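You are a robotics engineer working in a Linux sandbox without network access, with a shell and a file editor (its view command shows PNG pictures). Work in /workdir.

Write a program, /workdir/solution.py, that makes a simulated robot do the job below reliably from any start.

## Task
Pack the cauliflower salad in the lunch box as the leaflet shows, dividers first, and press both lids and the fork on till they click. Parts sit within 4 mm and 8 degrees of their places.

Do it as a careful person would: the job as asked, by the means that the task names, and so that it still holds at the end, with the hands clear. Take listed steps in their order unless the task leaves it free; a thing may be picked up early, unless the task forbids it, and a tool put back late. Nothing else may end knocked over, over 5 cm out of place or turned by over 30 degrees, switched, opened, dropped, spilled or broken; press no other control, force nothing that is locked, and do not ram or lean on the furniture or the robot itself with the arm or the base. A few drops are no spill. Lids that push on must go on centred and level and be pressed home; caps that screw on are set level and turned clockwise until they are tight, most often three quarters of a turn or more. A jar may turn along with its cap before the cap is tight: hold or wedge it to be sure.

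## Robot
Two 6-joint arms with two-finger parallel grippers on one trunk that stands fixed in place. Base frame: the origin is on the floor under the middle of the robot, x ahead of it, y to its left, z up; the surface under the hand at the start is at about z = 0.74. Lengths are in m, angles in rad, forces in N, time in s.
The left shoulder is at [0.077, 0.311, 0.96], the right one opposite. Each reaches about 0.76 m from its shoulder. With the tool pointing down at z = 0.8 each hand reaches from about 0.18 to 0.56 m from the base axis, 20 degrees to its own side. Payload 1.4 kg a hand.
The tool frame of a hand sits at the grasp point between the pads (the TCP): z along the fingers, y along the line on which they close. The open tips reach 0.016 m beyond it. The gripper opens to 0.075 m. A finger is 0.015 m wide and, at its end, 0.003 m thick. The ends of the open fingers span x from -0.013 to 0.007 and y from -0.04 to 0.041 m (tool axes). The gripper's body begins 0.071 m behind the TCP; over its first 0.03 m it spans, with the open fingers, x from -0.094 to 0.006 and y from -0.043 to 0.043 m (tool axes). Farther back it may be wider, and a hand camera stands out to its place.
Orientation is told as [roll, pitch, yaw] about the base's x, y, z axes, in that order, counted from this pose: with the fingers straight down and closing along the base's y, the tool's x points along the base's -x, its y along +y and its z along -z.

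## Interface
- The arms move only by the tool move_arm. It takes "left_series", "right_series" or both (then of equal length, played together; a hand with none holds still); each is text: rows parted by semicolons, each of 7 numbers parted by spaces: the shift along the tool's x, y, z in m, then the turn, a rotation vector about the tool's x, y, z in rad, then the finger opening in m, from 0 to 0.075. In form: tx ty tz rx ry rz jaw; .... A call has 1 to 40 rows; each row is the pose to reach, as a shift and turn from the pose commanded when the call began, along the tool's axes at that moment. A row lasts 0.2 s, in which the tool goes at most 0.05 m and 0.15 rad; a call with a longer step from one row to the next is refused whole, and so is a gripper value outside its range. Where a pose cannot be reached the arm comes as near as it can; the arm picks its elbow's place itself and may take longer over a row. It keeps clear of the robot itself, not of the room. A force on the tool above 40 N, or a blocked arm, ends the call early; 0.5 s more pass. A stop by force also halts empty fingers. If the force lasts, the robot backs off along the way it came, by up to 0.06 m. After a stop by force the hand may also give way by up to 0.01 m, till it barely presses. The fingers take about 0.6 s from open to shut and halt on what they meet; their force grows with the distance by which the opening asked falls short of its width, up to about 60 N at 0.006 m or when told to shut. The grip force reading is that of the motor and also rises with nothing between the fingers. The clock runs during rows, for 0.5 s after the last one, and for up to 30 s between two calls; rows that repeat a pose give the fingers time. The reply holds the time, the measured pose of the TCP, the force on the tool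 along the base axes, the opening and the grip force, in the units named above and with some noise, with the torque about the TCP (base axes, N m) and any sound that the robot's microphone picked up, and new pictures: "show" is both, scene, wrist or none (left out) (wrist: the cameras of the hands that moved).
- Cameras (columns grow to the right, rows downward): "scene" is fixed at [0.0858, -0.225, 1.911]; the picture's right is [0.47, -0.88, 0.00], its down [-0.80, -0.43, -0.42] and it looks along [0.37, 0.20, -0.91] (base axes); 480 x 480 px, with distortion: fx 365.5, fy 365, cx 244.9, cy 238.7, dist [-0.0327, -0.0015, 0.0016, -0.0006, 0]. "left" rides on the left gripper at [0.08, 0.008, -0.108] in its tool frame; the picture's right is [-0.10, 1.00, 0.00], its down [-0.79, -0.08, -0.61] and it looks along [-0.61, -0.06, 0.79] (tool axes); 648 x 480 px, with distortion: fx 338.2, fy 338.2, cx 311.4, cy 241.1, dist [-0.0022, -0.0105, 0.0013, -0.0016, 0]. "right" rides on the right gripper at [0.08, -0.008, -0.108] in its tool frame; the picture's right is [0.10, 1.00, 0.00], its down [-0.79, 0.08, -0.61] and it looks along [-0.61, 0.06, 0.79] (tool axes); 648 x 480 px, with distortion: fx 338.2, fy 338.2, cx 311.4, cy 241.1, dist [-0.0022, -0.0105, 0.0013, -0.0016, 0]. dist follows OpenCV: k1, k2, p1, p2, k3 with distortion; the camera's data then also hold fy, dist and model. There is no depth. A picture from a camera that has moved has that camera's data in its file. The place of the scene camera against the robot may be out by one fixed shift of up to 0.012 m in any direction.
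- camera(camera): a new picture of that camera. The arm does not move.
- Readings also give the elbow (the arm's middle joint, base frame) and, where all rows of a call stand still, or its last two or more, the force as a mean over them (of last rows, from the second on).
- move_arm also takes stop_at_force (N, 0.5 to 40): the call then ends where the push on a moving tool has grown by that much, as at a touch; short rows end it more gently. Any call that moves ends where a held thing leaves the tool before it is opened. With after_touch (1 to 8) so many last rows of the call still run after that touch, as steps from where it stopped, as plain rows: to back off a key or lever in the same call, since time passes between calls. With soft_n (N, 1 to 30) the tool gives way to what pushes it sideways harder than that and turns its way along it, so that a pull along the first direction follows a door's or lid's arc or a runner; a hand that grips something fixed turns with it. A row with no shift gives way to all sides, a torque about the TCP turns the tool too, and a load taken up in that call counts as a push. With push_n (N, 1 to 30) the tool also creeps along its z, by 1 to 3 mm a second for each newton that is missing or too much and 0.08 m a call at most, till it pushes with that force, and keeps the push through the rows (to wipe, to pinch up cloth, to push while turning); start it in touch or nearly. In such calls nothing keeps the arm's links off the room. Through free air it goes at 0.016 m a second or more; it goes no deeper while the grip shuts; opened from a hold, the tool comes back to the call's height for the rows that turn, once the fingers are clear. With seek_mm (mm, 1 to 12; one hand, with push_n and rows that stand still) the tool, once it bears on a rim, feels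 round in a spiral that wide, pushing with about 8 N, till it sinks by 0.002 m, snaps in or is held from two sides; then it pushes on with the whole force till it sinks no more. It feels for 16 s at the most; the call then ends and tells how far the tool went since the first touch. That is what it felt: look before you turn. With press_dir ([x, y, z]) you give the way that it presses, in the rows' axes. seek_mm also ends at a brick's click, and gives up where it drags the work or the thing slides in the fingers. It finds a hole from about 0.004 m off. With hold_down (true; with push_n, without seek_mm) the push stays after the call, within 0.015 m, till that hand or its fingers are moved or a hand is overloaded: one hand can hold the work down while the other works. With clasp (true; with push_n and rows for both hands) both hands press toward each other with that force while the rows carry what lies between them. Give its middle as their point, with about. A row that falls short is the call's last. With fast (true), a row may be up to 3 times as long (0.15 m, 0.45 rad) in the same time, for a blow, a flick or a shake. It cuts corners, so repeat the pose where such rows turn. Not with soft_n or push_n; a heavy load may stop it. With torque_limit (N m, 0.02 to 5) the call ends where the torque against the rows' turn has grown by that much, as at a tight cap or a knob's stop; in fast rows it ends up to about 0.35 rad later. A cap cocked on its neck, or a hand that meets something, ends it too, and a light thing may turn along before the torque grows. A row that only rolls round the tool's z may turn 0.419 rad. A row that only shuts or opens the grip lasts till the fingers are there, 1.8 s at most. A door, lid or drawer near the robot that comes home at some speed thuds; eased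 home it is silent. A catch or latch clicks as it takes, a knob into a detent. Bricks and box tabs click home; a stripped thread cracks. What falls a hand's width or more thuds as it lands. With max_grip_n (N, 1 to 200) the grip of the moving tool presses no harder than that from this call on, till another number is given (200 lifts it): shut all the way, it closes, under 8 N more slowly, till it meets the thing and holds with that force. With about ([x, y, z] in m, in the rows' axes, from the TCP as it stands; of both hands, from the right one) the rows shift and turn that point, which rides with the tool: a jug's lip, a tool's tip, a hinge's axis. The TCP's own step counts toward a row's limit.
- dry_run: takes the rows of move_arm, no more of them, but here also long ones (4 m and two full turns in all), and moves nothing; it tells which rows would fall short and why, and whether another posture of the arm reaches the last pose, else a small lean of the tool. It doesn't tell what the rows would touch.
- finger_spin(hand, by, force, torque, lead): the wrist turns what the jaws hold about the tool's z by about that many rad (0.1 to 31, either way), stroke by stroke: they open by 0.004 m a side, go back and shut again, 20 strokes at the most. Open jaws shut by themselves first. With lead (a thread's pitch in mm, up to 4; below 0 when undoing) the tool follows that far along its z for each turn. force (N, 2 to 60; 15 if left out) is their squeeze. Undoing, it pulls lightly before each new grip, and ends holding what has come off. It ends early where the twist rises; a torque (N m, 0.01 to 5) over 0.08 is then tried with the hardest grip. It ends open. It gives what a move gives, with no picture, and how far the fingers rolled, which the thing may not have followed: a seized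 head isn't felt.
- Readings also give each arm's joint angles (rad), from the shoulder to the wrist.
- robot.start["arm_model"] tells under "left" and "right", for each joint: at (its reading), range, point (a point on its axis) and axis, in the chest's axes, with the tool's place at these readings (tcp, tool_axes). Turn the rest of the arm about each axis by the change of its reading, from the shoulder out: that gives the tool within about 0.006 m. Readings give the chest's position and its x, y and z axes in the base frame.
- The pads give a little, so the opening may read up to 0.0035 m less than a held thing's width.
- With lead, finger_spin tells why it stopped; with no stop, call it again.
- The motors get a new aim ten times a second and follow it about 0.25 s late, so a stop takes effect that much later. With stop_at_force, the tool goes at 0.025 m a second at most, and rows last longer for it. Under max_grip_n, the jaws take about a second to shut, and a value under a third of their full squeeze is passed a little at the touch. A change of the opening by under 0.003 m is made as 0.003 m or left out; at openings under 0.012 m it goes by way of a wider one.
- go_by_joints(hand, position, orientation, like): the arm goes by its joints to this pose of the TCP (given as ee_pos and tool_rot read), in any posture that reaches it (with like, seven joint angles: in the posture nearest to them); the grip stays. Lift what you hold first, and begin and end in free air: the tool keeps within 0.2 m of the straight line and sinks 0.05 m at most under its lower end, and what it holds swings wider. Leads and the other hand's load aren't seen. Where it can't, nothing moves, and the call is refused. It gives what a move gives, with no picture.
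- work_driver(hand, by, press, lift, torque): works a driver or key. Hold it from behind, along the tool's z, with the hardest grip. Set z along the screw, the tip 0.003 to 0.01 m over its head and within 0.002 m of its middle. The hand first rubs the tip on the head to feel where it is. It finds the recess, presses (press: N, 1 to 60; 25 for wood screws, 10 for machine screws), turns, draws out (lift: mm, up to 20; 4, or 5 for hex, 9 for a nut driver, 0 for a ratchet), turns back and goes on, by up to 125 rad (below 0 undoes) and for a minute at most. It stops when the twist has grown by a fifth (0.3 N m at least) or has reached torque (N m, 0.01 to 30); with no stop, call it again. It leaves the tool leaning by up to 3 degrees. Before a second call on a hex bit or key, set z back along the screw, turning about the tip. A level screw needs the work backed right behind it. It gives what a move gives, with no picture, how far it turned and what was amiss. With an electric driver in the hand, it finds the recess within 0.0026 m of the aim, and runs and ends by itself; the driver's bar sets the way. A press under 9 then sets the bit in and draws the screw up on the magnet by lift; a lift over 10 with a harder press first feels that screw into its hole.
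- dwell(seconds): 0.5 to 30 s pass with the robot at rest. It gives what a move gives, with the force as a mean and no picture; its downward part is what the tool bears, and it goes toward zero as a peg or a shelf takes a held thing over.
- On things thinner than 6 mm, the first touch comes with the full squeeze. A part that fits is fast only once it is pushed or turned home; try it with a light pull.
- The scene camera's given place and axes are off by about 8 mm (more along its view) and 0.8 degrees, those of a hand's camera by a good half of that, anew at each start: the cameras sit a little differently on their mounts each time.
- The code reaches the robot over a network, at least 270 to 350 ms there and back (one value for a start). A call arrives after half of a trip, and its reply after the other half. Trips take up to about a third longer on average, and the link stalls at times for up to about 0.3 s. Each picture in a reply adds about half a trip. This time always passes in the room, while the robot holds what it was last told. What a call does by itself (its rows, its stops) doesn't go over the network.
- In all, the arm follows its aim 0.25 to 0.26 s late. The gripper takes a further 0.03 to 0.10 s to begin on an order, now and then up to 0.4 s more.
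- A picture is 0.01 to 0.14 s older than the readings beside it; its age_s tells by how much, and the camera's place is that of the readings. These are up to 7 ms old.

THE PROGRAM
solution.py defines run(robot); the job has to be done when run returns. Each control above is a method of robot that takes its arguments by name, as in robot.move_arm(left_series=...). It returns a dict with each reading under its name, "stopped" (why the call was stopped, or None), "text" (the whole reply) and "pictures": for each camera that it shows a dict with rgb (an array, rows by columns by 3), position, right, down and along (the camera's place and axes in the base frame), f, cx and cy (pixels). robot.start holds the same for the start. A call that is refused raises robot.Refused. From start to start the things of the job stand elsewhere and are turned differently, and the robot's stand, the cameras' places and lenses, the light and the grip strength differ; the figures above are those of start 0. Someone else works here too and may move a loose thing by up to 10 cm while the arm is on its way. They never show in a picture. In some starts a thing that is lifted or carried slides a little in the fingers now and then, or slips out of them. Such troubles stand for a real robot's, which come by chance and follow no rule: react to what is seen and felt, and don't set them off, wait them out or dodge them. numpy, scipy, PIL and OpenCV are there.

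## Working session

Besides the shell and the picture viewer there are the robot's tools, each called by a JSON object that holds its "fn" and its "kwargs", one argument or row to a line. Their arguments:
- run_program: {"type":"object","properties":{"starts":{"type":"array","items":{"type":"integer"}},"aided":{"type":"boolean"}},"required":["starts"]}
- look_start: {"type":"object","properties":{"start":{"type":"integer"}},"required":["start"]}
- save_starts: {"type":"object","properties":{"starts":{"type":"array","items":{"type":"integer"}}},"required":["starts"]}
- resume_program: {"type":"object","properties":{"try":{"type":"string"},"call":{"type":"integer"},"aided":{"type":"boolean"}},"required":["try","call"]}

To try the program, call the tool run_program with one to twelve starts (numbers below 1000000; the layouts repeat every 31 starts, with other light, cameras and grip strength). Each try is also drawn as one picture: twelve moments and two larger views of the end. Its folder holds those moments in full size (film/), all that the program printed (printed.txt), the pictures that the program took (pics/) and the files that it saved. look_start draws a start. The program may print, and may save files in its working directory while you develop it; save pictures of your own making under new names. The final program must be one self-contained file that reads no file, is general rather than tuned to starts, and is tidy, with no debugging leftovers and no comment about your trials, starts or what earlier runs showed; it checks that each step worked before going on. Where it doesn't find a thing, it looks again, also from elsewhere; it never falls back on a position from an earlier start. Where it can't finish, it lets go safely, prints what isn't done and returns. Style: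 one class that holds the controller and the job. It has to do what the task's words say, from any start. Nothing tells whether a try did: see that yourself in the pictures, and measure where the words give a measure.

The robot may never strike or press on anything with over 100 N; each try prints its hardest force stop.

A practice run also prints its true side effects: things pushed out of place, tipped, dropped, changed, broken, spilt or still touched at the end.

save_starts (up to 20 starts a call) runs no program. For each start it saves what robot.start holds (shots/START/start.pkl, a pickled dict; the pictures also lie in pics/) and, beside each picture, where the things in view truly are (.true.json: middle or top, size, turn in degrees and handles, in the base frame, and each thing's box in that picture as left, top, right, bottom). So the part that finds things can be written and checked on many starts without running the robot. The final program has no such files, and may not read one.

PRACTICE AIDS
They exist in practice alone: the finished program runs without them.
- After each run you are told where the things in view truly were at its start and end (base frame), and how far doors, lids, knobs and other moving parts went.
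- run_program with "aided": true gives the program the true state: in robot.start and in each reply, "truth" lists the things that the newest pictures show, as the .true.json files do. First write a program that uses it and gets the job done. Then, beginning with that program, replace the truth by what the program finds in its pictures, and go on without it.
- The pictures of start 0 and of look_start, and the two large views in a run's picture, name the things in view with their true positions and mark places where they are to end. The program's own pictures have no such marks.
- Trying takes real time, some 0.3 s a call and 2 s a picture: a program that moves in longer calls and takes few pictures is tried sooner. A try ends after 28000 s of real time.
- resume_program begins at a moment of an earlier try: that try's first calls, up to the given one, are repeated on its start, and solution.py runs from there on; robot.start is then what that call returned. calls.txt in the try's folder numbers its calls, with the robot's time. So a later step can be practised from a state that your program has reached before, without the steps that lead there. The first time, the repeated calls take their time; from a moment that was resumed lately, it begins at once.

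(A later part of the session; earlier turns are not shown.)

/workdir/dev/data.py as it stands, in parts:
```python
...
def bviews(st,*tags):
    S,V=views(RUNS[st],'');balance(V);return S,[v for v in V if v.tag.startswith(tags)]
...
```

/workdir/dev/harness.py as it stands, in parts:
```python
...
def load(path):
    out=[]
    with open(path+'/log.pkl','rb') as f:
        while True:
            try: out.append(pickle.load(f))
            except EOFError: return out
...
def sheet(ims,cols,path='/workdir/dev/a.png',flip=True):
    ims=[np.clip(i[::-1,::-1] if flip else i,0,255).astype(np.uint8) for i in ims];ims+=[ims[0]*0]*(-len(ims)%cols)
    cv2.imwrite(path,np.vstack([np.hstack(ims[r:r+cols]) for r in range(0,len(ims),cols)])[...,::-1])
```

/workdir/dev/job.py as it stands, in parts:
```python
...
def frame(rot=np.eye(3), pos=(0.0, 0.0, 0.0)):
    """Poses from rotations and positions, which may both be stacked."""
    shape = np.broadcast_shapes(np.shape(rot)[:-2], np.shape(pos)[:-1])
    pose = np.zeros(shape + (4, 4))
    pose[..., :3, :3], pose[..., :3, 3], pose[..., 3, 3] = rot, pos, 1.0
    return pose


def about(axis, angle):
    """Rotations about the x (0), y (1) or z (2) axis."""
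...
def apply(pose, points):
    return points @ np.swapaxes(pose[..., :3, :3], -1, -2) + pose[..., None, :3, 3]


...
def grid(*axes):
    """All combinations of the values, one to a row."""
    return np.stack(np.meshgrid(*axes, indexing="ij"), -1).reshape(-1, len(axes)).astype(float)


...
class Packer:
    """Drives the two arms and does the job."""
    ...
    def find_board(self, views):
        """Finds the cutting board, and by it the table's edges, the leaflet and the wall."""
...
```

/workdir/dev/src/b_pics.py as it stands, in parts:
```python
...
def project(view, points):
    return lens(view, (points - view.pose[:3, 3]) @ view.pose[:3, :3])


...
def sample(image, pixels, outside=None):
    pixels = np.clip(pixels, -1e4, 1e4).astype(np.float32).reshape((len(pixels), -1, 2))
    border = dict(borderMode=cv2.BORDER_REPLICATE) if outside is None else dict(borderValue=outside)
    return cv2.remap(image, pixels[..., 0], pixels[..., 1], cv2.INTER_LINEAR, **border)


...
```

```bash
cd /workdir && cat dev/src/d_ctrl.py
```

```text
class Packer:
    """Drives the two arms and does the job."""

    def __init__(self, robot):
        self.robot = robot
        self.arms = [self.new_arm(side, robot.start) for side in ("left", "right")]
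        self.left, self.right = self.arms
        self.box = None
        self.room = []
        self.things = []
        self.sightings = []
        self.heard = ""

    # ------------------------------------------------------------------------------ moving

    @staticmethod
    def new_arm(side, reply):
        q, picture = read_joints(side, reply), reply["pictures"][side]
        axes = Rotation.from_matrix(np.c_[picture["right"], picture["down"], picture["along"]]).as_matrix()
        return Record(side=side, q=q, aim=q.copy(), lag=FRICTION_LAG.copy(), jaw=OPEN, width=OPEN, force=np.zeros(3),
                      mount=inverse(forward(side, q)) @ frame(axes, picture["position"]),
                      errors=USUAL_ERRORS.copy(), tips=None, gain=np.ones(3), held=None, grip=None)

    @staticmethod
    def tool(arm):
        return true_tool(arm.side, arm.errors, arm.q)

    @staticmethod
    def joints(arm, tools):
        """The joint readings at which the tool truly has these poses."""
        q = backward(arm.side, inverse(stand_error(arm.side, arm.errors)) @ tools)
        return q - joint_errors(arm.errors, q - arm.errors[:6])

    def reach(self, arm, tools):
        """How far each pose keeps the joints from their limits; negative where it is out of reach."""
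        q = self.joints(arm, tools)
        room = np.minimum(q + FRICTION_LAG[0] - JOINT_LOW, JOINT_HIGH - q - FRICTION_LAG[1])
        return np.nan_to_num(room.min(-1), nan=-1.0) - 0.02

    def play(self, arm, aims, jaws, **options):
        """Sends commanded joint angles as rows and takes in the reply. Tells why it stopped, if it did."""
        rows, last = [], arm.aim
        for aim, jaw in zip(aims, np.broadcast_to(jaws, len(aims))):
            step = offset(forward(arm.side, aim), forward(arm.side, last))
            count = int(max(length(step[:3]) / 0.045, length(step[3:]) / 0.135)) + 1
            rows += [(last + (aim - last) * k / count, jaw) for k in range(1, count + 1)]
            last = aim
        for first in range(0, len(rows), 40):
            batch = rows[first:first + 40]
            steps = inverse(forward(arm.side, arm.aim)) @ forward(arm.side, np.array([aim for aim, _ in batch]))
            numbers = np.c_[offset(steps, np.eye(4)), [jaw for _, jaw in batch]]
            series = "; ".join(" ".join(f"{n:.6f}" for n in row) for row in numbers)
            reply = self.robot.move_arm(**{arm.side + "_series": series}, **options)
            arm.aim, arm.jaw = batch[-1]
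            self.take_in(arm, reply)
            if reply["stopped"]:
                return reply["stopped"]
        return None

    def take_in(self, arm, reply):
        arm.motor = read_joints(arm.side, reply)
        arm.q = np.clip(arm.q, arm.motor - BACKLASH, arm.motor + BACKLASH)
        arm.width = reply[arm.side + "_gripper_width"]
        arm.force = np.array(reply.get(arm.side + "_mean force", reply[arm.side + "_ft_force"]))
        self.heard += reply["text"]

    def follow(self, arm, goals, **options):
        """Moves through joint angles, leading each joint by the lag that its friction causes."""
        aims, anchor, way, run = [], arm.q, np.zeros(6), np.zeros(6)
        lead = np.clip(arm.aim - arm.q, *(0.8 * arm.lag))
        for goal in goals:
            step = np.where(np.abs(goal - anchor) > 0.0006, goal - anchor, 0)
            run = np.where(step * way < 0, 0, run) + step
            way = np.where(step == 0, way, np.sign(step))
            wanted = np.where(way == 0, lead, np.where(way > 0, arm.lag[1], arm.lag[0]))
            if not aims and np.abs(wanted - lead).max() > 0.01:
                aims.append(anchor + 0.1 * lead + 0.9 * wanted)
            lead, anchor = wanted, anchor + step
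            aims.append(anchor + lead)
        stopped = self.play(arm, aims + aims[-1:] * 2, arm.jaw, **options)
        if not stopped:
            arm.q = np.where(np.abs(run) > 0.015, arm.motor - way * BACKLASH, arm.q)
        return stopped

    def drive(self, arm, path, **options):
        return self.follow(arm, self.joints(arm, path), **options)

    def fine_step(self, arm, goal, lever):
        """The best change of the joints toward a pose. A joint sticks and slips in a very small
        step, so each one either stays or makes a fair step, and the others make up for it."""
        full = self.joints(arm, goal) - arm.q
        rows = jacobian(arm.side, arm.q + full / 2) * np.array([1, 1, 0.6, lever, lever, lever])[:, None]
        best, best_cost = np.zeros(6), length(rows @ full)
        for moving in grid(*[(0, 1)] * 6)[1:].astype(bool):
            step = np.zeros(6)
            step[moving] = np.linalg.lstsq(rows[:, moving], rows @ full, rcond=None)[0]
            scatter = np.where(np.abs(step) < 0.015, 0.003, 0.0015) * moving
            cost = np.hypot(length(rows @ (full - step)), np.linalg.norm(rows * scatter))
            if cost < best_cost and np.abs(step[moving]).min() > 0.004:
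                best, best_cost = step, cost
        return best

    def creep(self, arm, goal, lever=0.07, free=True, **options):
        """A short, exact move at a steady pace; lever weighs turns against shifts. In free air it
        also learns the joints' lags. Tells whether anything was left to do."""
        step = self.fine_step(arm, goal, lever)
        if not step.any():
            return False
        count = int(np.abs(step).max() / 0.014) + 1
        stopped = self.follow(arm, arm.q + step * np.arange(1, count + 1)[:, None] / count, **options)
        if free and not stopped:
            for joint in np.nonzero(step)[0]:
                way, gain = int(step[joint] > 0), 0.6 if abs(step[joint]) > 0.015 else 0.25
                arm.lag[way, joint] += gain * np.clip(arm.aim[joint] - arm.q[joint] - arm.lag[way, joint], -0.01, 0.01)
        return True

    def settle(self, arm, goal, lever=0.07):
        for _ in range(4):
            if not self.creep(arm, goal, lever):
                break

    def set_jaw(self, arm, jaw, **options):
        self.play(arm, [arm.aim] * 3, np.clip(jaw, 0, OPEN), **options)

    # ------------------------------------------------------------------------------ keeping clear

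    def obstacles(self, skip=()):
        blocks = self.room + (carried(self.box, BOX_WALLS) if self.box is not None else [])
        return blocks + [block for thing in self.things if not any(thing is other for other in skip)
                         for block in solids_of(thing)]

    def clearance(self, tools, points, blocks, most=0.05):
        """For each tool pose the least distance of these points of the hand from the table and the solids."""
        world = apply(tools, points)
        doubt = 0.004 * ramp(-points[:, 2], 0.03, 0.06)
        least = np.minimum(world[..., 2] - TABLE, most + doubt)
        for block in blocks:
            extent = np.abs(block.pose[:3, :3]) @ block.half + most
            near = (np.abs(world - block.pose[:3, 3]) < extent).all(-1)
            least[near] = np.minimum(least[near], distance(world[near], block))
        return (least - doubt).min(-1)

    def route(self, arm, goal, margin):
        """Tool poses to the goal that keep the hand and its load clear, by way of two corners if need be."""
        start = self.tool(arm)
        points = hand_points(max(arm.width, 0.02))
        if arm.held:
            points = np.vstack([points, apply(inverse(arm.grip), arm.held.kind.edges)])
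        blocks = self.obstacles([arm.held])
        margin = min(margin, *(0.8 * self.clearance(np.array([start, goal]), points, blocks)))
        step, turn = (0.02, 0.07) if arm.held else (0.03, 0.09)
        detours = [[]]
        for back, rise in sorted(grid([0, 0.04, 0.08, 0.13, 0.2], [0, 0.03, 0.07]), key=length)[1:]:
            top, front = max(start[2, 3], goal[2, 3]) + rise, max(start[0, 3], goal[0, 3]) - back
            corners = [frame(end[:3, :3], (min(end[0, 3], front), end[1, 3], top)) for end in (start, goal)]
            detours += [corners, corners[:1], corners[1:]]
        best, best_room = None, -np.inf
        for corners in detours:
            stops = [start] + corners + [goal]
            path = np.vstack([line(a, b, step, turn) for a, b in zip(stops, stops[1:])])
            if self.reach(arm, path).min() < -0.015 or np.abs(np.diff(self.joints(arm, path), axis=0)).max(initial=0) > 0.35:
                continue
            room = self.clearance(path, points, blocks).min()
            if room >= margin:
                return path
            if room > best_room:
                best, best_room = path, room
        return best if best_room > margin / 2 else None

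    def travel(self, arm, goal, margin=0.015):
        """Goes to a pose through free air. Tells whether it got there."""
        path = self.route(arm, goal, margin)
        return path is not None and not self.drive(arm, path)

    def park(self, arm):
        sign = 1 if arm.side == "left" else -1
        self.travel(arm, frame(attitude(sign * 0.6, 0.25), (0.25, sign * 0.45, 0.97)))

    # ------------------------------------------------------------------------------ looking

    def look(self, arm):
        """A picture from the arm's camera."""
        picture = self.robot.camera(camera=arm.side)["pictures"][arm.side]
        image = picture["rgb"].astype(np.float32) * arm.gain.astype(np.float32)
        view = Record(arm=arm, q=arm.q, image=image, colours={}, gripper=gripper_mask(image),
                      focal=np.array([picture["f"], picture.get("fy", picture["f"])]),
                      centre=np.array([picture["cx"], picture["cy"]]), dist=np.array(picture.get("dist", np.zeros(5))))
        view.pose = self.camera_pose(arm, arm.errors, arm.q)
        return view

    @staticmethod
    def camera_pose(arm, errors, q):
        return true_tool(arm.side, errors, q) @ true_mount(arm.mount, errors)

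    def viewpoints(self, arm, target, ranges, margin, rolls=(0.0,), depression=0.33):
        """Free tool poses from which the target shows in the part of the picture that the gripper leaves free."""
        bearing = np.arctan2(*(target - SHOULDER[arm.side])[1::-1])
        heading, lean, roll, far = grid(bearing + np.arange(-1.2, 1.21, 0.2), np.arange(-0.15, 0.8, 0.15), rolls, ranges).T
        mount = true_mount(arm.mount, arm.errors)
        aim = mount[:3, 3] + far[:, None] * (mount[:3, :3] @ unit(np.array([0, -depression, 1])))
        rot = attitude(heading, lean, roll)
        tools = frame(rot, target - np.einsum("nij,nj->ni", rot, aim))
        tools = tools[self.reach(arm, tools) > 0.03]
        return tools[self.clearance(tools, hand_points(OPEN), self.obstacles(), margin + 0.01) > margin]

    def look_at(self, arm, target, far, lean=0.1, heading=None, margin=0.02):
        """Takes a picture of a place, from about that far and with about that attitude."""
        tools = self.viewpoints(arm, target, far * np.array([1, 1.15, 1.35]), margin)
        if heading is None:
            heading = np.arctan2(*(target - SHOULDER[arm.side])[1::-1]) / 2
        cost = [length((angles_of(tool)[:2] - (heading, lean)) * (0.5, 1))
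                + 4 * abs(length((tool @ arm.mount)[:3, 3] - target) - far) for tool in tools]
        for index in np.argsort(cost)[:6]:
            if self.travel(arm, tools[index], margin):
                return self.look(arm)
        return None

    # ------------------------------------------------------------------------------ calibration

    def find_box(self, view):
        """The box by this view alone, from the largest filled patches of its colour."""
        filled = cv2.morphologyEx((colour(view, "teal") > 0.5).astype(np.uint8), cv2.MORPH_CLOSE, disc(3))
        finds = []
        for pixels in blobs(cv2.morphologyEx(filled, cv2.MORPH_OPEN, disc(4)), 3000)[:2]:
            middle, _, degrees = cv2.minAreaRect(np.float32(on_height(view, pixels[::7], TABLE + 0.03)[:, :2]))
            yaw = (np.radians(degrees) + np.pi / 4) % (np.pi / 2) - np.pi / 4
            turns = (0, np.pi) if self.box is None else (np.pi * (self.box[0, 0] < 0),)
            finds += [self.fit_box(view, level(*middle, TABLE, yaw + turn)) for turn in turns]
        best = max(finds, key=lambda found: found.share, default=None)
        return best if best and best.share > 0.7 and best.seen > 0.4 else None

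    @staticmethod
    def fit_box(view, guess):
        spread = [0.02] * 3 + [0.07] * 3
        rough = fit([view], guess, [BOX_SHELL], spread, (60, 40, 25, 12, 6)).pose
        return fit([view], rough, [BOX_SHELL] + BOX_RINGS, spread, (5, 3, 3), carried(rough, BOX_WALLS))

    def add_sighting(self, view, found):
        """Keeps where a camera saw the box, weighted by the fit and by the play of the joints. One
        that disagrees with the others shows that the box was moved, or else is thrown away."""
        play = jacobian(view.arm.side, view.q, found.pose[:3, 3]) * 0.0014
        weight = np.linalg.cholesky(np.linalg.inv(2 * np.linalg.inv(found.information) + play @ play.T)).T
        stay = self.sightings[-1].stay if self.sightings else 0
        sighting = Record(view=view, box=inverse(view.pose) @ found.pose, weight=weight, stay=stay, guess=found.pose)
        before = [arm.errors for arm in self.arms], self.box
        self.sightings.append(sighting)
        for _ in range(2):
            if self.solve_errors() < 6:
                return True
            (self.left.errors, self.right.errors), self.box = before
            sighting.stay += 1
        self.sightings.pop()
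        return False

    def solve_errors(self):
        """Finds the arms' errors that agree with all sightings of the box, which may have been moved
        between stays, and with the fingertips' places in the pictures. Tells the last misfit."""
        size = len(USUAL_ERRORS)
        firsts = {sighting.stay: sighting.guess for sighting in self.sightings}

        def misfits(x):
            out, stays = [], x[2 * size:].reshape(-1, 3)
            boxes = frame(about(2, stays[:, 2]), np.c_[stays[:, :2], np.full(len(stays), TABLE)])
            for arm, errors in zip(self.arms, x[:2 * size].reshape(2, -1)):
                own = [s for s in self.sightings if s.view.arm is arm]
                out.append((errors - USUAL_ERRORS) / ERROR_SPREAD)
                if own:
                    seen = self.camera_pose(arm, errors, np.array([s.view.q for s in own])) @ np.array([s.box for s in own])
                    gaps = offset(seen, boxes[[s.stay for s in own]])
                    for sighting, gap in zip(own, gaps):
                        sighting.misfit = sighting.weight @ gap
                        out.append(sighting.misfit)
                if arm.tips is not None:
                    tips = (FINGERTIP + (0, OPEN / 2, 0)) * np.array([[1, -1, 1], [1, 1, 1]])
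                    pixels = lens(own[0].view, apply(inverse(true_mount(arm.mount, errors)), tips))
                    out.append((pixels - arm.tips).ravel() / 0.4)
            return np.concatenate(out)

        start = np.r_[self.left.errors, self.right.errors, np.ravel([(*p[:2, 3], yaw_of(p)) for p in firsts.values()])]
        result = least_squares(misfits, start, loss="soft_l1", f_scale=3, x_scale=0.01, ftol=1e-4, max_nfev=25)
        self.left.errors, self.right.errors = result.x[:2 * size].reshape(2, -1)
        self.box = level(*result.x[-3:-1], TABLE, result.x[-1])
        for sighting in self.sightings:
            sighting.view.pose = self.camera_pose(sighting.view.arm, sighting.view.arm.errors, sighting.view.q)
        return np.abs(self.sightings[-1].misfit).max()

    def calibrate(self, arm, count=12):
        """Looks at the box from postures that differ as much as they can."""
        visited, views = [], []
        for _ in range(count + 6):
            margin = 0.06 if len(views) < 2 else 0.03
            tools = self.viewpoints(arm, self.box[:3, 3] + 0.025 * UP, (0.23, 0.27, 0.32), margin, (-0.45, -0.2, 0, 0.2, 0.45))
            q = self.joints(arm, tools)
            spread = length(q[:, None] - np.array(visited)).min(1) if views else -length(q - np.median(q, 0))
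            if visited and not views:
                spread[length(q[:, None] - np.array(visited)).min(1) < 0.3] = -np.inf
            visited.append(q[spread.argmax()])
            if not self.travel(arm, tools[spread.argmax()], margin):
                continue
            view = self.look(arm)
            found = self.fit_box(view, self.box)
            if found.share < 0.75 or found.seen < 0.4:
                found = self.find_box(view)
            if found and self.add_sighting(view, found):
                views.append(view)
            if len(views) == count:
                break
        arm.tips = fingertip_pixels(views)
        self.solve_errors()

    def locate_box(self):
        """First sight of the box, and a cautious guess at the leaflet behind it."""
        for y in (-0.08, -0.2, 0.03):
            self.travel(self.right, frame(attitude(0.2, 0.25), (0.37, y, 1.0)))
            found = self.find_box(self.look(self.right))
            if found:
                x, y = found.pose[:2, 3]
                self.box = level(x, y, TABLE, yaw_of(found.pose))
                self.room = [solid(frame(about(1, 0.15), (x + 0.15, y, TABLE)), (0.1, 2.0, 0.6)),
                             solid(shift(x, y, TABLE), (1.0, 2.0, 0.05))]
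                return True
        return False
```

```bash
cd /workdir && cat dev/src/e_find.py; cat dev/harness.py; cat dev/data.py; cat dev/s30.py
```

```text
    # ------------------------------------------------------------------------------ finding the things

    def find_board(self, views):
        """Finds the cutting board, and by it the table's edges, the leaflet and the wall."""
        x, y = self.box[:2, 3]
        for guess in patches(views, BOARD_FACE, (x - 0.02, y + 0.24), (x + 0.15, y + 0.45), 2):
            found = fit(views, guess, [BOARD_TOP], [0.02, 0.02, 0.002, 0.003, 0.003, 0.02], (40, 25, 12, 6, 4))
            if found.share > 0.5:
                self.board = level(*found.pose[:2, 3], TABLE, yaw_of(found.pose))
                self.room = ROBOT_BODY + carried(self.board, [BOARD, LEAFLET, WALL])
                return True
        return False

    def ground(self, point):
        """The height of what is under a point, and the point's distance from a step in that height."""
        gaps = [np.abs(apply(inverse(pose), point[None])[0, :2]) - half
                for pose, half in ((self.board, BOARD.half[:2]), (self.box, np.array(BOX_SIZE[:2]) / 2))]
        board, box = (length(np.maximum(gap, 0)) + min(gap.max(), 0) for gap in gaps)
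        return TABLE + (2 * BOARD.half[2] if board < 0 else BOX_FLOOR if box < 0 else 0), abs(board)

    def examine(self, kind, guess, views, screens):
        """Fits a thing near a rough place, in each of the ways in which it may lie there."""
        views = [view for view in views if in_view(view, guess[:3, 3] + kind.height * UP)]
        views = sorted(views, key=lambda view: length(view.pose[:3, 3] - guess[:3, 3]))[:4]
        floor, step = self.ground(guess[:3, 3])
        upright = level(*guess[:2, 3], floor + (0.005 if kind is DIVIDER else 0), yaw_of(guess))
        spin = 1e-3 if len(kind.turns) > 2 else 0.1
        turns = {FORK.name: (0, np.pi), BOX_LID.name: (np.pi / 2,)}.get(kind.name, (0,))
        tries = [(upright @ level(0, 0, 0, turn), 0.002, 0.003, 1.0) for turn in turns]
        if len(kind.turns) > 2 and step < 0.03:
            tries.append((upright, 0.006, 0.3, 0.94))
        if kind.tipped:
            tilt, middle = kind.tipped
            tries += [(raised(upright, middle) @ frame(about(2, turn) @ about(1, tilt)) @ shift(z=-0.6 * kind.height),
                       0.003, 0.15, 0.94) for turn in ROUND[::3]]
        finds = []
        for pose, rise, tilt, credit in tries:
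            spread = [0.01, 0.01, rise, tilt, tilt, max(spin, tilt * (tilt > 0.1))]
            finds.append(fit(views, pose, kind.parts, spread, (16, 10, 6, 4), screens))
            finds[-1].score = finds[-1].share * credit
            if finds[-1].share > 0.9:
                break
        self.last_finds = finds
        return max(finds, key=lambda found: found.score)

    def detect(self, views):
        """Replaces the loose things by those that the views show."""
        self.things = [thing for thing in self.things if thing.packed]
        low, high = self.board[:2, 3] + TABLE_LOW, self.board[:2, 3] + TABLE_HIGH
        screens, finds = self.obstacles(), []
        for kind in STEPS:
            for guess in patches(views, kind.face, low, high, self.missing(kind) and self.missing(kind) + 5):
                if distance(guess[:3, 3] + 0.02 * UP, carried(self.board, [LEAFLET])[0]) > 0.01:
                    finds.append((self.examine(kind, guess, views, screens), kind))
        self.all_finds = finds
        for found, kind in sorted(finds, key=lambda find: -find[0].score):
            thing = Record(kind=kind, pose=found.pose, packed=False, fast=False, tries=0)
            apart = all(length(middle_of(thing) - middle_of(other)) > 0.025 for other in self.things)
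            if found.score > 0.45 and found.seen > 0.3 and apart and self.missing(kind):
                self.things.append(thing)

    def missing(self, kind):
        return len(kind.places) - sum(thing.kind is kind for thing in self.things)
"""Development only: records every call, and keeps checkpoints for resume_program."""
import pickle,sys,os,time,traceback,cv2,numpy as np
np.set_printoptions(precision=4,suppress=True,linewidth=170)
class Rec:
    def __init__(s,robot):
        s.r=robot;s.Refused=robot.Refused;s.start=robot.start;s.n=0;s.f=open('log.pkl','wb');s.truth=robot.start.get('truth');s.put('start',{},robot.start);s.last=robot.start
    def put(s,name,kw,r):
        r=dict(r);r['pictures']={k:{**p,'rgb':cv2.imencode('.png',p['rgb'],[cv2.IMWRITE_PNG_COMPRESSION,1])[1]} for k,p in (r.get('pictures') or {}).items()}
        pickle.dump((name,kw,r),s.f);s.f.flush()
    def __getattr__(s,name):
        def call(**kw):
            r=getattr(s.r,name)(**kw);s.n+=1;s.put(name,kw,r);s.last=r
            if r.get('truth'): s.truth=r['truth']
            if r.get('stopped') or 'reach' in r['text']: print('   !',s.n,name,r.get('stopped'),[l for l in r['text'].split('\n') if not l.startswith(('left_','right_','chest','time'))])
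            return r
        return call
def load(path):
    out=[]
    with open(path+'/log.pkl','rb') as f:
        while True:
            try: out.append(pickle.load(f))
            except EOFError: return out
def decode(r):
    r=dict(r);r['pictures']={k:{**p,'rgb':cv2.imdecode(p['rgb'],1)} for k,p in r['pictures'].items()};return r
class Replay:
    def __init__(s,path,at=0): s.L=load(path);s.start=decode(s.L[0][2]);s.n=at;s.Refused=KeyError;s.truth=None
    def __getattr__(s,name):
        def call(**kw):
            s.n+=1;assert s.L[s.n][0]==name,(s.n,name,s.L[s.n][0]);r=decode(s.L[s.n][2]);s.truth=r.get('truth') or s.truth;s.last=r;return r
        return call
def sheet(ims,cols,path='/workdir/dev/a.png',flip=True):
    ims=[np.clip(i[::-1,::-1] if flip else i,0,255).astype(np.uint8) for i in ims];ims+=[ims[0]*0]*(-len(ims)%cols)
    cv2.imwrite(path,np.vstack([np.hstack(ims[r:r+cols]) for r in range(0,len(ims),cols)])[...,::-1])
from job import *
from harness import *
import glob
RUNS={st:(glob.glob(f'/workdir/runs/01[01]_start{st}'))[0] for st in range(12) if st not in(4,7)}
def state(st): return pickle.load(open(RUNS[st]+'/state.pkl','rb'))
def named(S,n): return [t for t in S['true'] if t['name']==n]
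def mkview(pic,arm,q):
    im=pic['rgb'].astype(np.float32)
    return Record(arm=arm,q=q,image=im,pose=Packer.camera_pose(arm,arm.errors,q),focal=np.array([pic['f'],pic['fy']]),centre=np.array([pic['cx'],pic['cy']]),dist=np.array(pic['dist']),colours={},gripper=gripper_mask(im))
def views(R,tag):
    S=pickle.load(open(R+'/state.pkl','rb'));L=load(R);out=[]
    for n,t,s,q,m in S['shots']:
        if t.startswith(tag):
            v=mkview(decode(L[n][2])['pictures'][s],[a for a in S['arms'] if a.side==s][0],q);v.tag=t;v.n=n;out.append(v)
    return S,out
def crop(v,centre,size=(100,75),sc=4,pts=(),img=None,cols=((255,0,255),(255,255,0),(0,0,255),(255,0,0))):
    c=np.rint(project(v,np.array(centre)[None])[0]-np.array(size)/2) if len(centre)==3 else np.rint(np.array(centre)-np.array(size)/2)
    M=np.array([[sc,0,(-c[0]+.5)*sc-.5],[0,sc,(-c[1]+.5)*sc-.5]])
    im=cv2.warpAffine(np.clip(v.image if img is None else img,0,255).astype(np.uint8),M,(size[0]*sc,size[1]*sc),flags=cv2.INTER_CUBIC)
    if im.ndim==2: im=np.dstack([im]*3)
    for P,col in zip(pts,cols*9):
        if len(P)==0: continue
        for u in (project(v,P) if P.shape[1]==3 else P):
            x,y=np.rint(M@np.r_[u,1]).astype(int)
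            if 0<=x<im.shape[1] and 0<=y<im.shape[0]: cv2.circle(im,(int(x),int(y)),1,col,-1)
    return im
def balance(V):
    for side in('left','right'):
        W=[v for v in V if v.arm.side==side]
        if not W: continue
        g=45/np.mean([np.mean(v.image[cv2.erode(v.gripper,disc(6))>0],0) for v in W],0)
        for v in W: v.image=np.minimum(v.image*g,255*g.min()).astype(np.float32);v.colours={}
def bviews(st,*tags):
    S,V=views(RUNS[st],'');balance(V);return S,[v for v in V if v.tag.startswith(tags)]
def tpose(t):
    return level(*t['centre'][:2],t['centre'][2]-t['size'][2]/2,np.radians(t['yaw']))
from data import *
NAMES={'floret':'raw floret','corn cup':'sweet corn cup','fork':'picnic fork'}
for st in [int(a) for a in sys.argv[1:]] or RUNS:
    S,V=bviews(st,'survey','first');p=Packer.__new__(Packer);p.box=S['box'];p.things=[];p.room=[];t0=time.time()
    print(st,len(V),p.find_board(V),p.board[:2,3]-p.box[:2,3],np.degrees(yaw_of(p.board)).round(1),end=' ')
    p.detect(V);print('t',round(time.time()-t0,1),'missing',[(k.name,p.missing(k)) for k in STEPS if p.missing(k)])
    o=[]
    for th in p.things:
        f=[f for f,k in p.all_finds if f.pose is th.pose][0];T=named(S,NAMES.get(th.kind.name,th.kind.name))
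        if not T: continue
        t=min(T,key=lambda t:length(t['centre']-middle_of(th)));e=(middle_of(th)-t['centre'])*1e3;tl=np.degrees(tilt_of(th.pose))
        if length(e)>4.5 or abs(tl-t['tilt'])>5 or t['tilt'] or f.score<.65: print('   ',th.kind.name,e.round(1),'tilt',tl.round(),t['tilt'],'score',round(f.score,2),round(f.seen,2))
        o.append(e)
    print('    mean',np.mean(o,0).round(1),'rejected',[(k.name,round(float(f.score),2)) for f,k in p.all_finds if f.score>.35 and not any(f.pose is th.pose for th in p.things)])
```

View /workdir/start0/pics/000_scene.png

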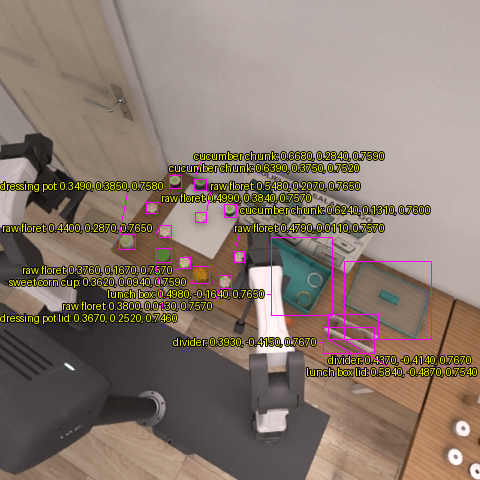

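```bash
cd /workdir && cat dev/collect.py; ls runs runs/011_start9 | head -60; python - <<'E'
import json
L=json.load(open('dev/layouts.json'))
print(type(L), list(L)[:3] if isinstance(L,dict) else len(L))
x=L['0'] if isinstance(L,dict) else L[0]
for t in x: print(t)
E
ls pics dev/*.png
```

```text
import sys; sys.path.insert(0,'/workdir/dev')
from job import *
from harness import *
class Dev(Packer):
    def follow(self,arm,goals,**k):
        q0=arm.q.copy();r=super().follow(arm,goals,**k)
        self.moves.append((self.robot.n,self.tag,arm.side,np.array(goals),q0,arm.q.copy(),arm.aim.copy(),arm.force.copy()))
        return r
    def look(self,arm):
        v=super().look(arm);self.shots.append((self.robot.n,self.tag,arm.side,arm.q.copy(),arm.motor.copy()));self.note();return v
    def note(self):
        for t in self.robot.truth or []:
            if not any(u['name']==t['name'] and np.allclose(u['centre'],t['centre'],atol=.002) for u in self.true): self.true.append(t)
def run(robot):
    p=Dev(Rec(robot));p.moves=[];p.shots=[];p.tag='first';t=time.time();p.true=[];p.note();p.errs=[]
    try:
        p.park(p.left);p.locate_box()
        p.tag='cal'
        p.calibrate(p.right,14);p.park(p.right)
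        p.calibrate(p.left,14)
        tb=[t for t in p.true if t['name']=='lunch box'][0]
        print('misfit',np.std([s.misfit for s in p.sightings]).round(2),'stays',p.sightings[-1].stay,len(p.sightings),'box err',((p.box[:2,3]-tb['centre'][:2])*1e3).round(1),(np.degrees(yaw_of(p.box))-90-tb['yaw']).round(1),int(time.time()-t))
        p.tag='survey';bx,by=p.box[:2,3]
        for dx,dy in((-.12,.1),(.08,.22),(.08,.42),(-.1,.45),(-.1,.25)):
            if p.look_at(p.left,np.array([bx+dx,by+dy,TABLE]),.28,.1) is None: print('no view',dx,dy)
        p.tag='leaf'
        for dy in(.25,.1):
            p.travel(p.left,frame(attitude(-.2,.9),(bx-.06,by+dy,.98)));p.look(p.left)
        p.room=[solid(frame(about(1,.15),(bx+.15,by,TABLE)),(.1,.47,.32)),solid(shift(bx+.24,by,TABLE),(.1,2,1)),solid(shift(bx,by,TABLE),(1,2,.045))]
        a=p.left
        for t in list(p.true):
            if t['size'][0]>.06: continue
            c=np.array(t['centre']);b=np.arctan2(c[1]-.3,c[0]-.06)
            H=grid(b+np.array([0,.3,-.3,.6,-.6]),np.arange(.25,.85,.05));T=frame(attitude(*H.T),c+.07*UP)
            ok=(p.reach(a,T)>.02)&(p.reach(a,raised(T,.045))>0)&(p.clearance(T,hand_points(OPEN),p.obstacles())>.008)
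            if not ok.any(): print('no hover',t['name'],c);continue
            T=T[ok][np.argmin((H[:,1]+.3*abs(H[:,0]-b))[ok])];p.tag='move'
            if not p.travel(a,raised(T,.045)): print('no route',c);continue
            p.tag='creep';e=[]
            for h in(.025,.012,0):
                p.creep(a,raised(T,h));d=offset(p.tool(a),raised(T,h));e.append(np.r_[about(2,-b)@d[:3],d[3:]])
            p.errs.append(e);p.tag='hover '+t['name'];p.look(a)
        e=np.array(p.errs)*1e3;print('creep rms',np.sqrt((e**2).mean(0))[:,:3].round(1).tolist(),'max',np.abs(e).max(0)[2].round(1))
        p.tag='move';p.park(p.left);p.tag='leaf'
        for dy in(-.1,-.25):
            p.travel(p.right,frame(attitude(.2,.9),(bx-.06,by+dy,.98)));p.look(p.right)
        p.tag='survey'
        for dx,dy in((.06,-.33),(-.1,-.27),(-.13,-.05)):
            if p.look_at(p.right,np.array([bx+dx,by+dy,TABLE]),.28,.1) is None: print('no view',dx,dy)
        for t in list(p.true):
            if t['name'] in('lunch box lid','picnic fork','divider'):
                p.tag='near '+t['name'];p.look_at(p.right,np.array(t['centre']),.17,.2,heading=1.3 if t['name']!='lunch box lid' else 0,margin=.012)
        p.tag='move';p.park(p.right)
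    finally:
        pickle.dump(dict(moves=p.moves,shots=p.shots,arms=p.arms,box=p.box,true=p.true,errs=p.errs,sight=[(s.view.arm.side,s.view.q,s.box,s.weight,s.stay) for s in p.sightings]),open('state.pkl','wb'))
runs:
002_start1
003_start1
004_start11
004_start4
004_start9
005_start9
006_start4
006_start9
007_start4
007_start9
008_start9
009_start1
010_start0
010_start2
011_start1
011_start10
011_start11
011_start3
011_start4
011_start5
011_start6
011_start7
011_start8
011_start9
012_start31

runs/011_start9:
calls.txt
film
film.png
log.pkl
pics
printed.txt
solution.py
state.pkl
<class 'dict'> ['0', '1', '2']
{'name': 'lunch box', 'centre': [0.498, -0.164, 0.765], 'size': [0.236, 0.162, 0.05], 'yaw': -95.0, 'tilt': 0, 'foot_top_z': [0.74, 0.79], 'box': [271, 237, 332, 315]}
{'name': 'divider', 'centre': [0.393, -0.415, 0.767], 'size': [0.155, 0.003, 0.044], 'yaw': -89.0, 'tilt': 0, 'foot_top_z': [0.745, 0.789], 'box': [323, 327, 374, 353]}
{'name': 'divider', 'centre': [0.437, -0.414, 0.767], 'size': [0.155, 0.003, 0.044], 'yaw': -89.0, 'tilt': 0, 'foot_top_z': [0.745, 0.789], 'box': [328, 314, 378, 339]}
{'name': 'raw floret', 'centre': [0.479, 0.011, 0.757], 'size': [0.041, 0.039, 0.034], 'yaw': 40.0, 'tilt': 0, 'foot_top_z': [0.74, 0.774], 'box': [234, 251, 244, 262]}
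{'name': 'raw floret', 'centre': [0.44, 0.287, 0.765], 'size': [0.041, 0.039, 0.034], 'yaw': -91.0, 'tilt': 0, 'foot_top_z': [0.748, 0.782], 'box': [159, 225, 171, 237]}
{'name': 'raw floret', 'centre': [0.376, 0.167, 0.757], 'size': [0.041, 0.039, 0.034], 'yaw': -109.0, 'tilt': 0, 'foot_top_z': [0.74, 0.774], 'box': [179, 257, 190, 268]}
{'name': 'raw floret', 'centre': [0.499, 0.384, 0.757], 'size': [0.041, 0.039, 0.034], 'yaw': 34.0, 'tilt': 0, 'foot_top_z': [0.74, 0.774], 'box': [146, 202, 157, 213]}
{'name': 'raw floret', 'centre': [0.548, 0.207, 0.765], 'size': [0.041, 0.039, 0.034], 'yaw': 98.0, 'tilt': 0, 'foot_top_z': [0.748, 0.782], 'box': [195, 212, 206, 222]}
{'name': 'raw floret', 'centre': [0.38, 0.013, 0.757], 'size': [0.041, 0.039, 0.034], 'yaw': -163.0, 'tilt': 0, 'foot_top_z': [0.74, 0.774], 'box': [219, 275, 231, 288]}
{'name': 'cucumber chunk', 'centre': [0.639, 0.375, 0.752], 'size': [0.042, 0.042, 0.024], 'yaw': -89.0, 'tilt': 0, 'foot_top_z': [0.74, 0.764], 'box': [169, 175, 181, 188]}
{'name': 'cucumber chunk', 'centre': [0.668, 0.284, 0.759], 'size': [0.042, 0.042, 0.024], 'yaw': -31.0, 'tilt': 22, 'foot_top_z': [0.737, 0.781], 'box': [194, 179, 206, 190]}
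{'name': 'cucumber chunk', 'centre': [0.624, 0.131, 0.76], 'size': [0.042, 0.042, 0.024], 'yaw': -28.0, 'tilt': 0, 'foot_top_z': [0.748, 0.772], 'box': [224, 204, 236, 217]}
{'name': 'sweet corn cup', 'centre': [0.362, 0.094, 0.759], 'size': [0.053, 0.053, 0.038], 'yaw': 11.0, 'tilt': 0, 'foot_top_z': [0.74, 0.778], 'box': [193, 266, 209, 283]}
{'name': 'dressing pot', 'centre': [0.349, 0.385, 0.758], 'size': [0.045, 0.045, 0.037], 'yaw': -80.0, 'tilt': 0, 'foot_top_z': [0.74, 0.777], 'box': [119, 234, 135, 249]}
{'name': 'dressing pot lid', 'centre': [0.367, 0.252, 0.746], 'size': [0.052, 0.052, 0.012], 'yaw': -86.0, 'tilt': 0, 'foot_top_z': [0.74, 0.752], 'box': [155, 248, 171, 262]}
{'name': 'lunch box lid', 'centre': [0.584, -0.487, 0.754], 'size': [0.244, 0.17, 0.029], 'yaw': -90.0, 'tilt': 0, 'foot_top_z': [0.74, 0.769], 'box': [344, 261, 431, 339]}
dev/a.png
dev/b.png
dev/scenes0.png
dev/scenes1.png

pics:
```

```bash
cd /workdir && cat dev/s29.py; cat dev/s28.py; cat > dev/s32.py <<'E'
from data import *
S,V=bviews(9,'leaf','cal','near','survey')
print([(v.tag,v.arm.side) for v in V])
L=[v for v in V if v.tag=='leaf']
sheet([v.image for v in L],2,flip=True)
E
OMP_NUM_THREADS=1 python dev/s32.py
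```

```text
from data import *
ims=[]
for st in(7,11,9):
    L=load(f'runs/011_start{st}');pic=decode(L[0][2])['pictures']['scene']
    v=Record(image=pic['rgb'].astype(np.float32),pose=frame(np.c_[pic['right'],pic['down'],pic['along']],pic['position']),focal=np.array([pic['f'],pic['fy']]),centre=np.array([pic['cx'],pic['cy']]),dist=np.array(pic['dist']))
    xs=np.arange(.45,-.25,-.002);ys=np.arange(.6,-.6,-.002)
    im=sample(v.image,project(v,grid(xs,ys,[.893])).reshape(len(xs),len(ys),2),0.).astype(np.uint8)
    for x in np.arange(-.2,.4,.1): im[int((.45-x)/.002),::5]=(255,0,255) if abs(x)>.01 else (255,255,0)
    for y in np.arange(-.5,.6,.1): im[::5,int((.6-y)/.002)]=(255,0,255) if abs(y)>.01 else (255,255,0)
    ims.append(im);print(pic['position'])
sheet(ims,3,flip=False)
from data import *
for st in(11,4):
    L=load(f'runs/011_start{st}');r=L[34][2];q=read_joints('right',r);T,P,A=chain('right',q)
    print(st,q,angles_of(T),T[:3,3],'wrist',P[3],P[4],'cam',apply(T,np.array([[.089,0,-.12]])),'min r',length(apply(T,hand_points(OPEN))[:,:2]).min())
    kw=L[34][1];rows=np.array([[float(x) for x in r_.split()] for r_ in kw['right_series'].split(';')]);T0=forward('right',read_joints('right',L[32][2]))
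    for k in(6,22):
        if k<len(rows):
            T=T0@moved(np.eye(4),rows[k,:6]);q=backward('right',T);_,P,A=chain('right',q);H=apply(T,hand_points(OPEN));print('  row',k+1,len(rows),q,'wrist',P[3],P[4],'nearest',H[length(H[:,:2]).argmin()])
m=[]
for st in RUNS:
    for n,tag,side,goals,q0,q,aim,f in state(st)['moves']:
        T,P,A=chain(side,goals);H=apply(T,hand_points(OPEN)).reshape(-1,3);m.append((length(H[:,:2]).min(),st,n,*H[length(H[:,:2]).argmin()].round(3)))
print(np.array(sorted(m)[:8]))
L=load('runs/011_start7');sheet([decode(r)['pictures']['right']['rgb'] for n,k,r in L if n=='camera']+[decode(L[0][2])['pictures']['scene']['rgb'][::-1,::-1][:, np.r_[0:480,0:168]]],2)
[('cal', 'right'), ('cal', 'right'), ('cal', 'right'), ('cal', 'right'), ('cal', 'right'), ('cal', 'right'), ('cal', 'right'), ('cal', 'right'), ('cal', 'right'), ('cal', 'right'), ('cal', 'right'), ('cal', 'right'), ('cal', 'right'), ('cal', 'right'), ('cal', 'left'), ('cal', 'left'), ('cal', 'left'), ('cal', 'left'), ('cal', 'left'), ('cal', 'left'), ('cal', 'left'), ('cal', 'left'), ('cal', 'left'), ('cal', 'left'), ('cal', 'left'), ('cal', 'left'), ('cal', 'left'), ('cal', 'left'), ('cal', 'left'), ('survey', 'left'), ('survey', 'left'), ('survey', 'left'), ('survey', 'left'), ('survey', 'left'), ('leaf', 'left'), ('leaf', 'left'), ('leaf', 'right'), ('leaf', 'right'), ('survey', 'right'), ('survey', 'right'), ('survey', 'right'), ('near divider', 'right'), ('near divider', 'right'), ('near lunch box lid', 'right')]
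```

View /workdir/dev/a.png

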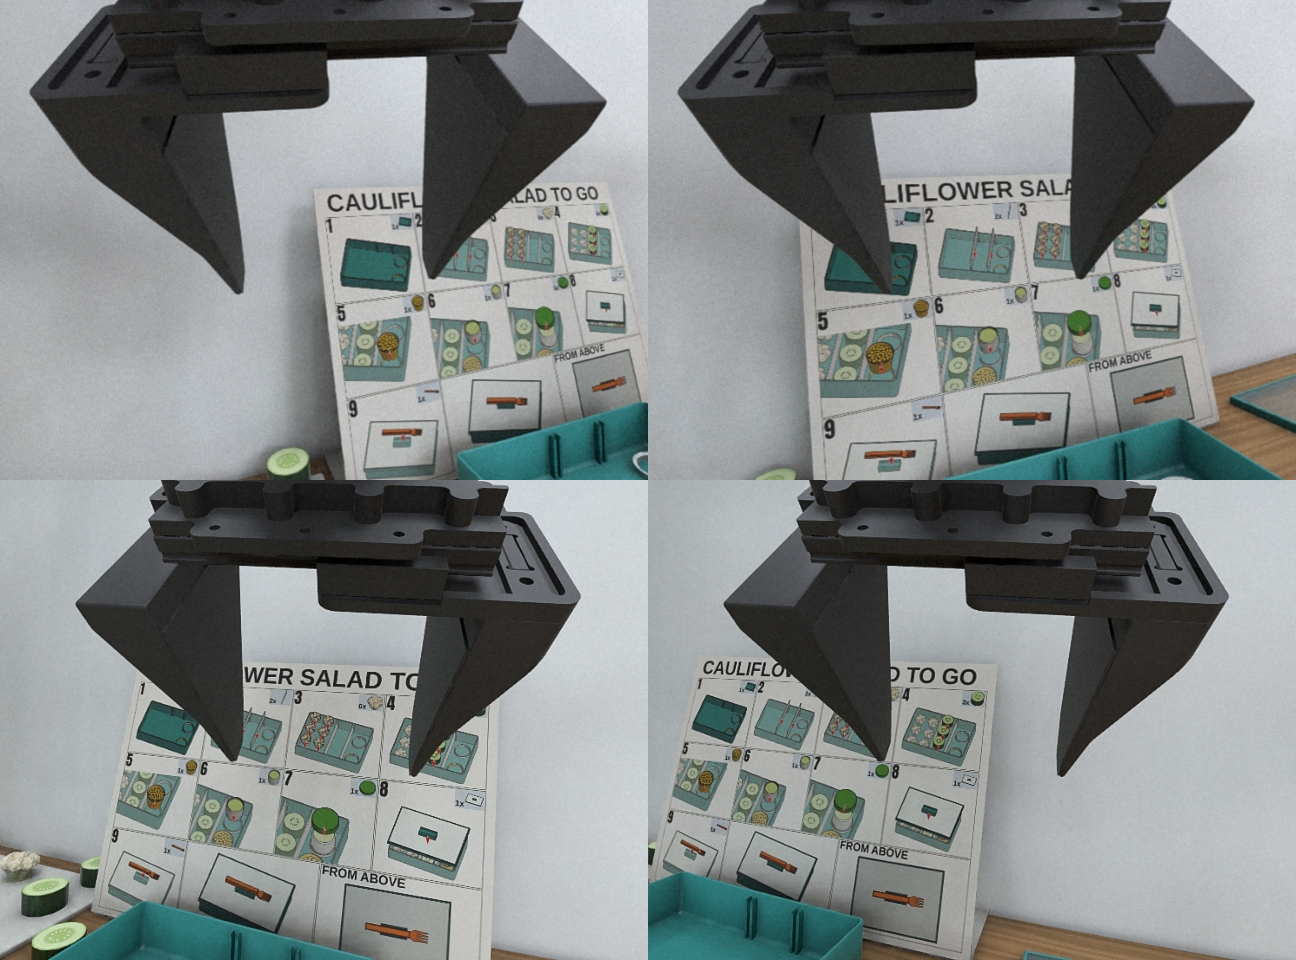

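```bash
cd /workdir && cat > dev/s32.py <<'E'
from data import *
ims=[]
for st in (0,1,2,3,5,6,8,10,11):
    S,V=bviews(st,'leaf','survey','first');p=Packer.__new__(Packer);p.box=S['box'];p.things=[];p.room=[]
    p.find_board([v for v in V if v.tag!='leaf'])
    P=p.board@frame(about(1,0.17),(0.054,-0.338,0))
    ys=np.arange(.22,-.22,-.0008);zs=np.arange(.31,0,-.0008)
    pts=apply(P,np.c_[np.zeros(len(ys)*len(zs)),grid(zs,ys)[:,::-1]])
    best=None
    for v in V:
        if v.tag!='leaf':continue
        px=project(v,pts).reshape(len(zs),len(ys),2);m=1-sample(v.gripper,px,outside=1.)
        im=sample(v.image,px)
        if best is None: best=im*m[...,None];bm=m
        else:
            u=(bm<.9)&(m>.9);best[u]=im[u];bm=np.maximum(bm,m)
    ims.append(best)
sheet(ims,3,flip=False)
E
OMP_NUM_THREADS=1 python dev/s32.py
```

```text
(no output)
```

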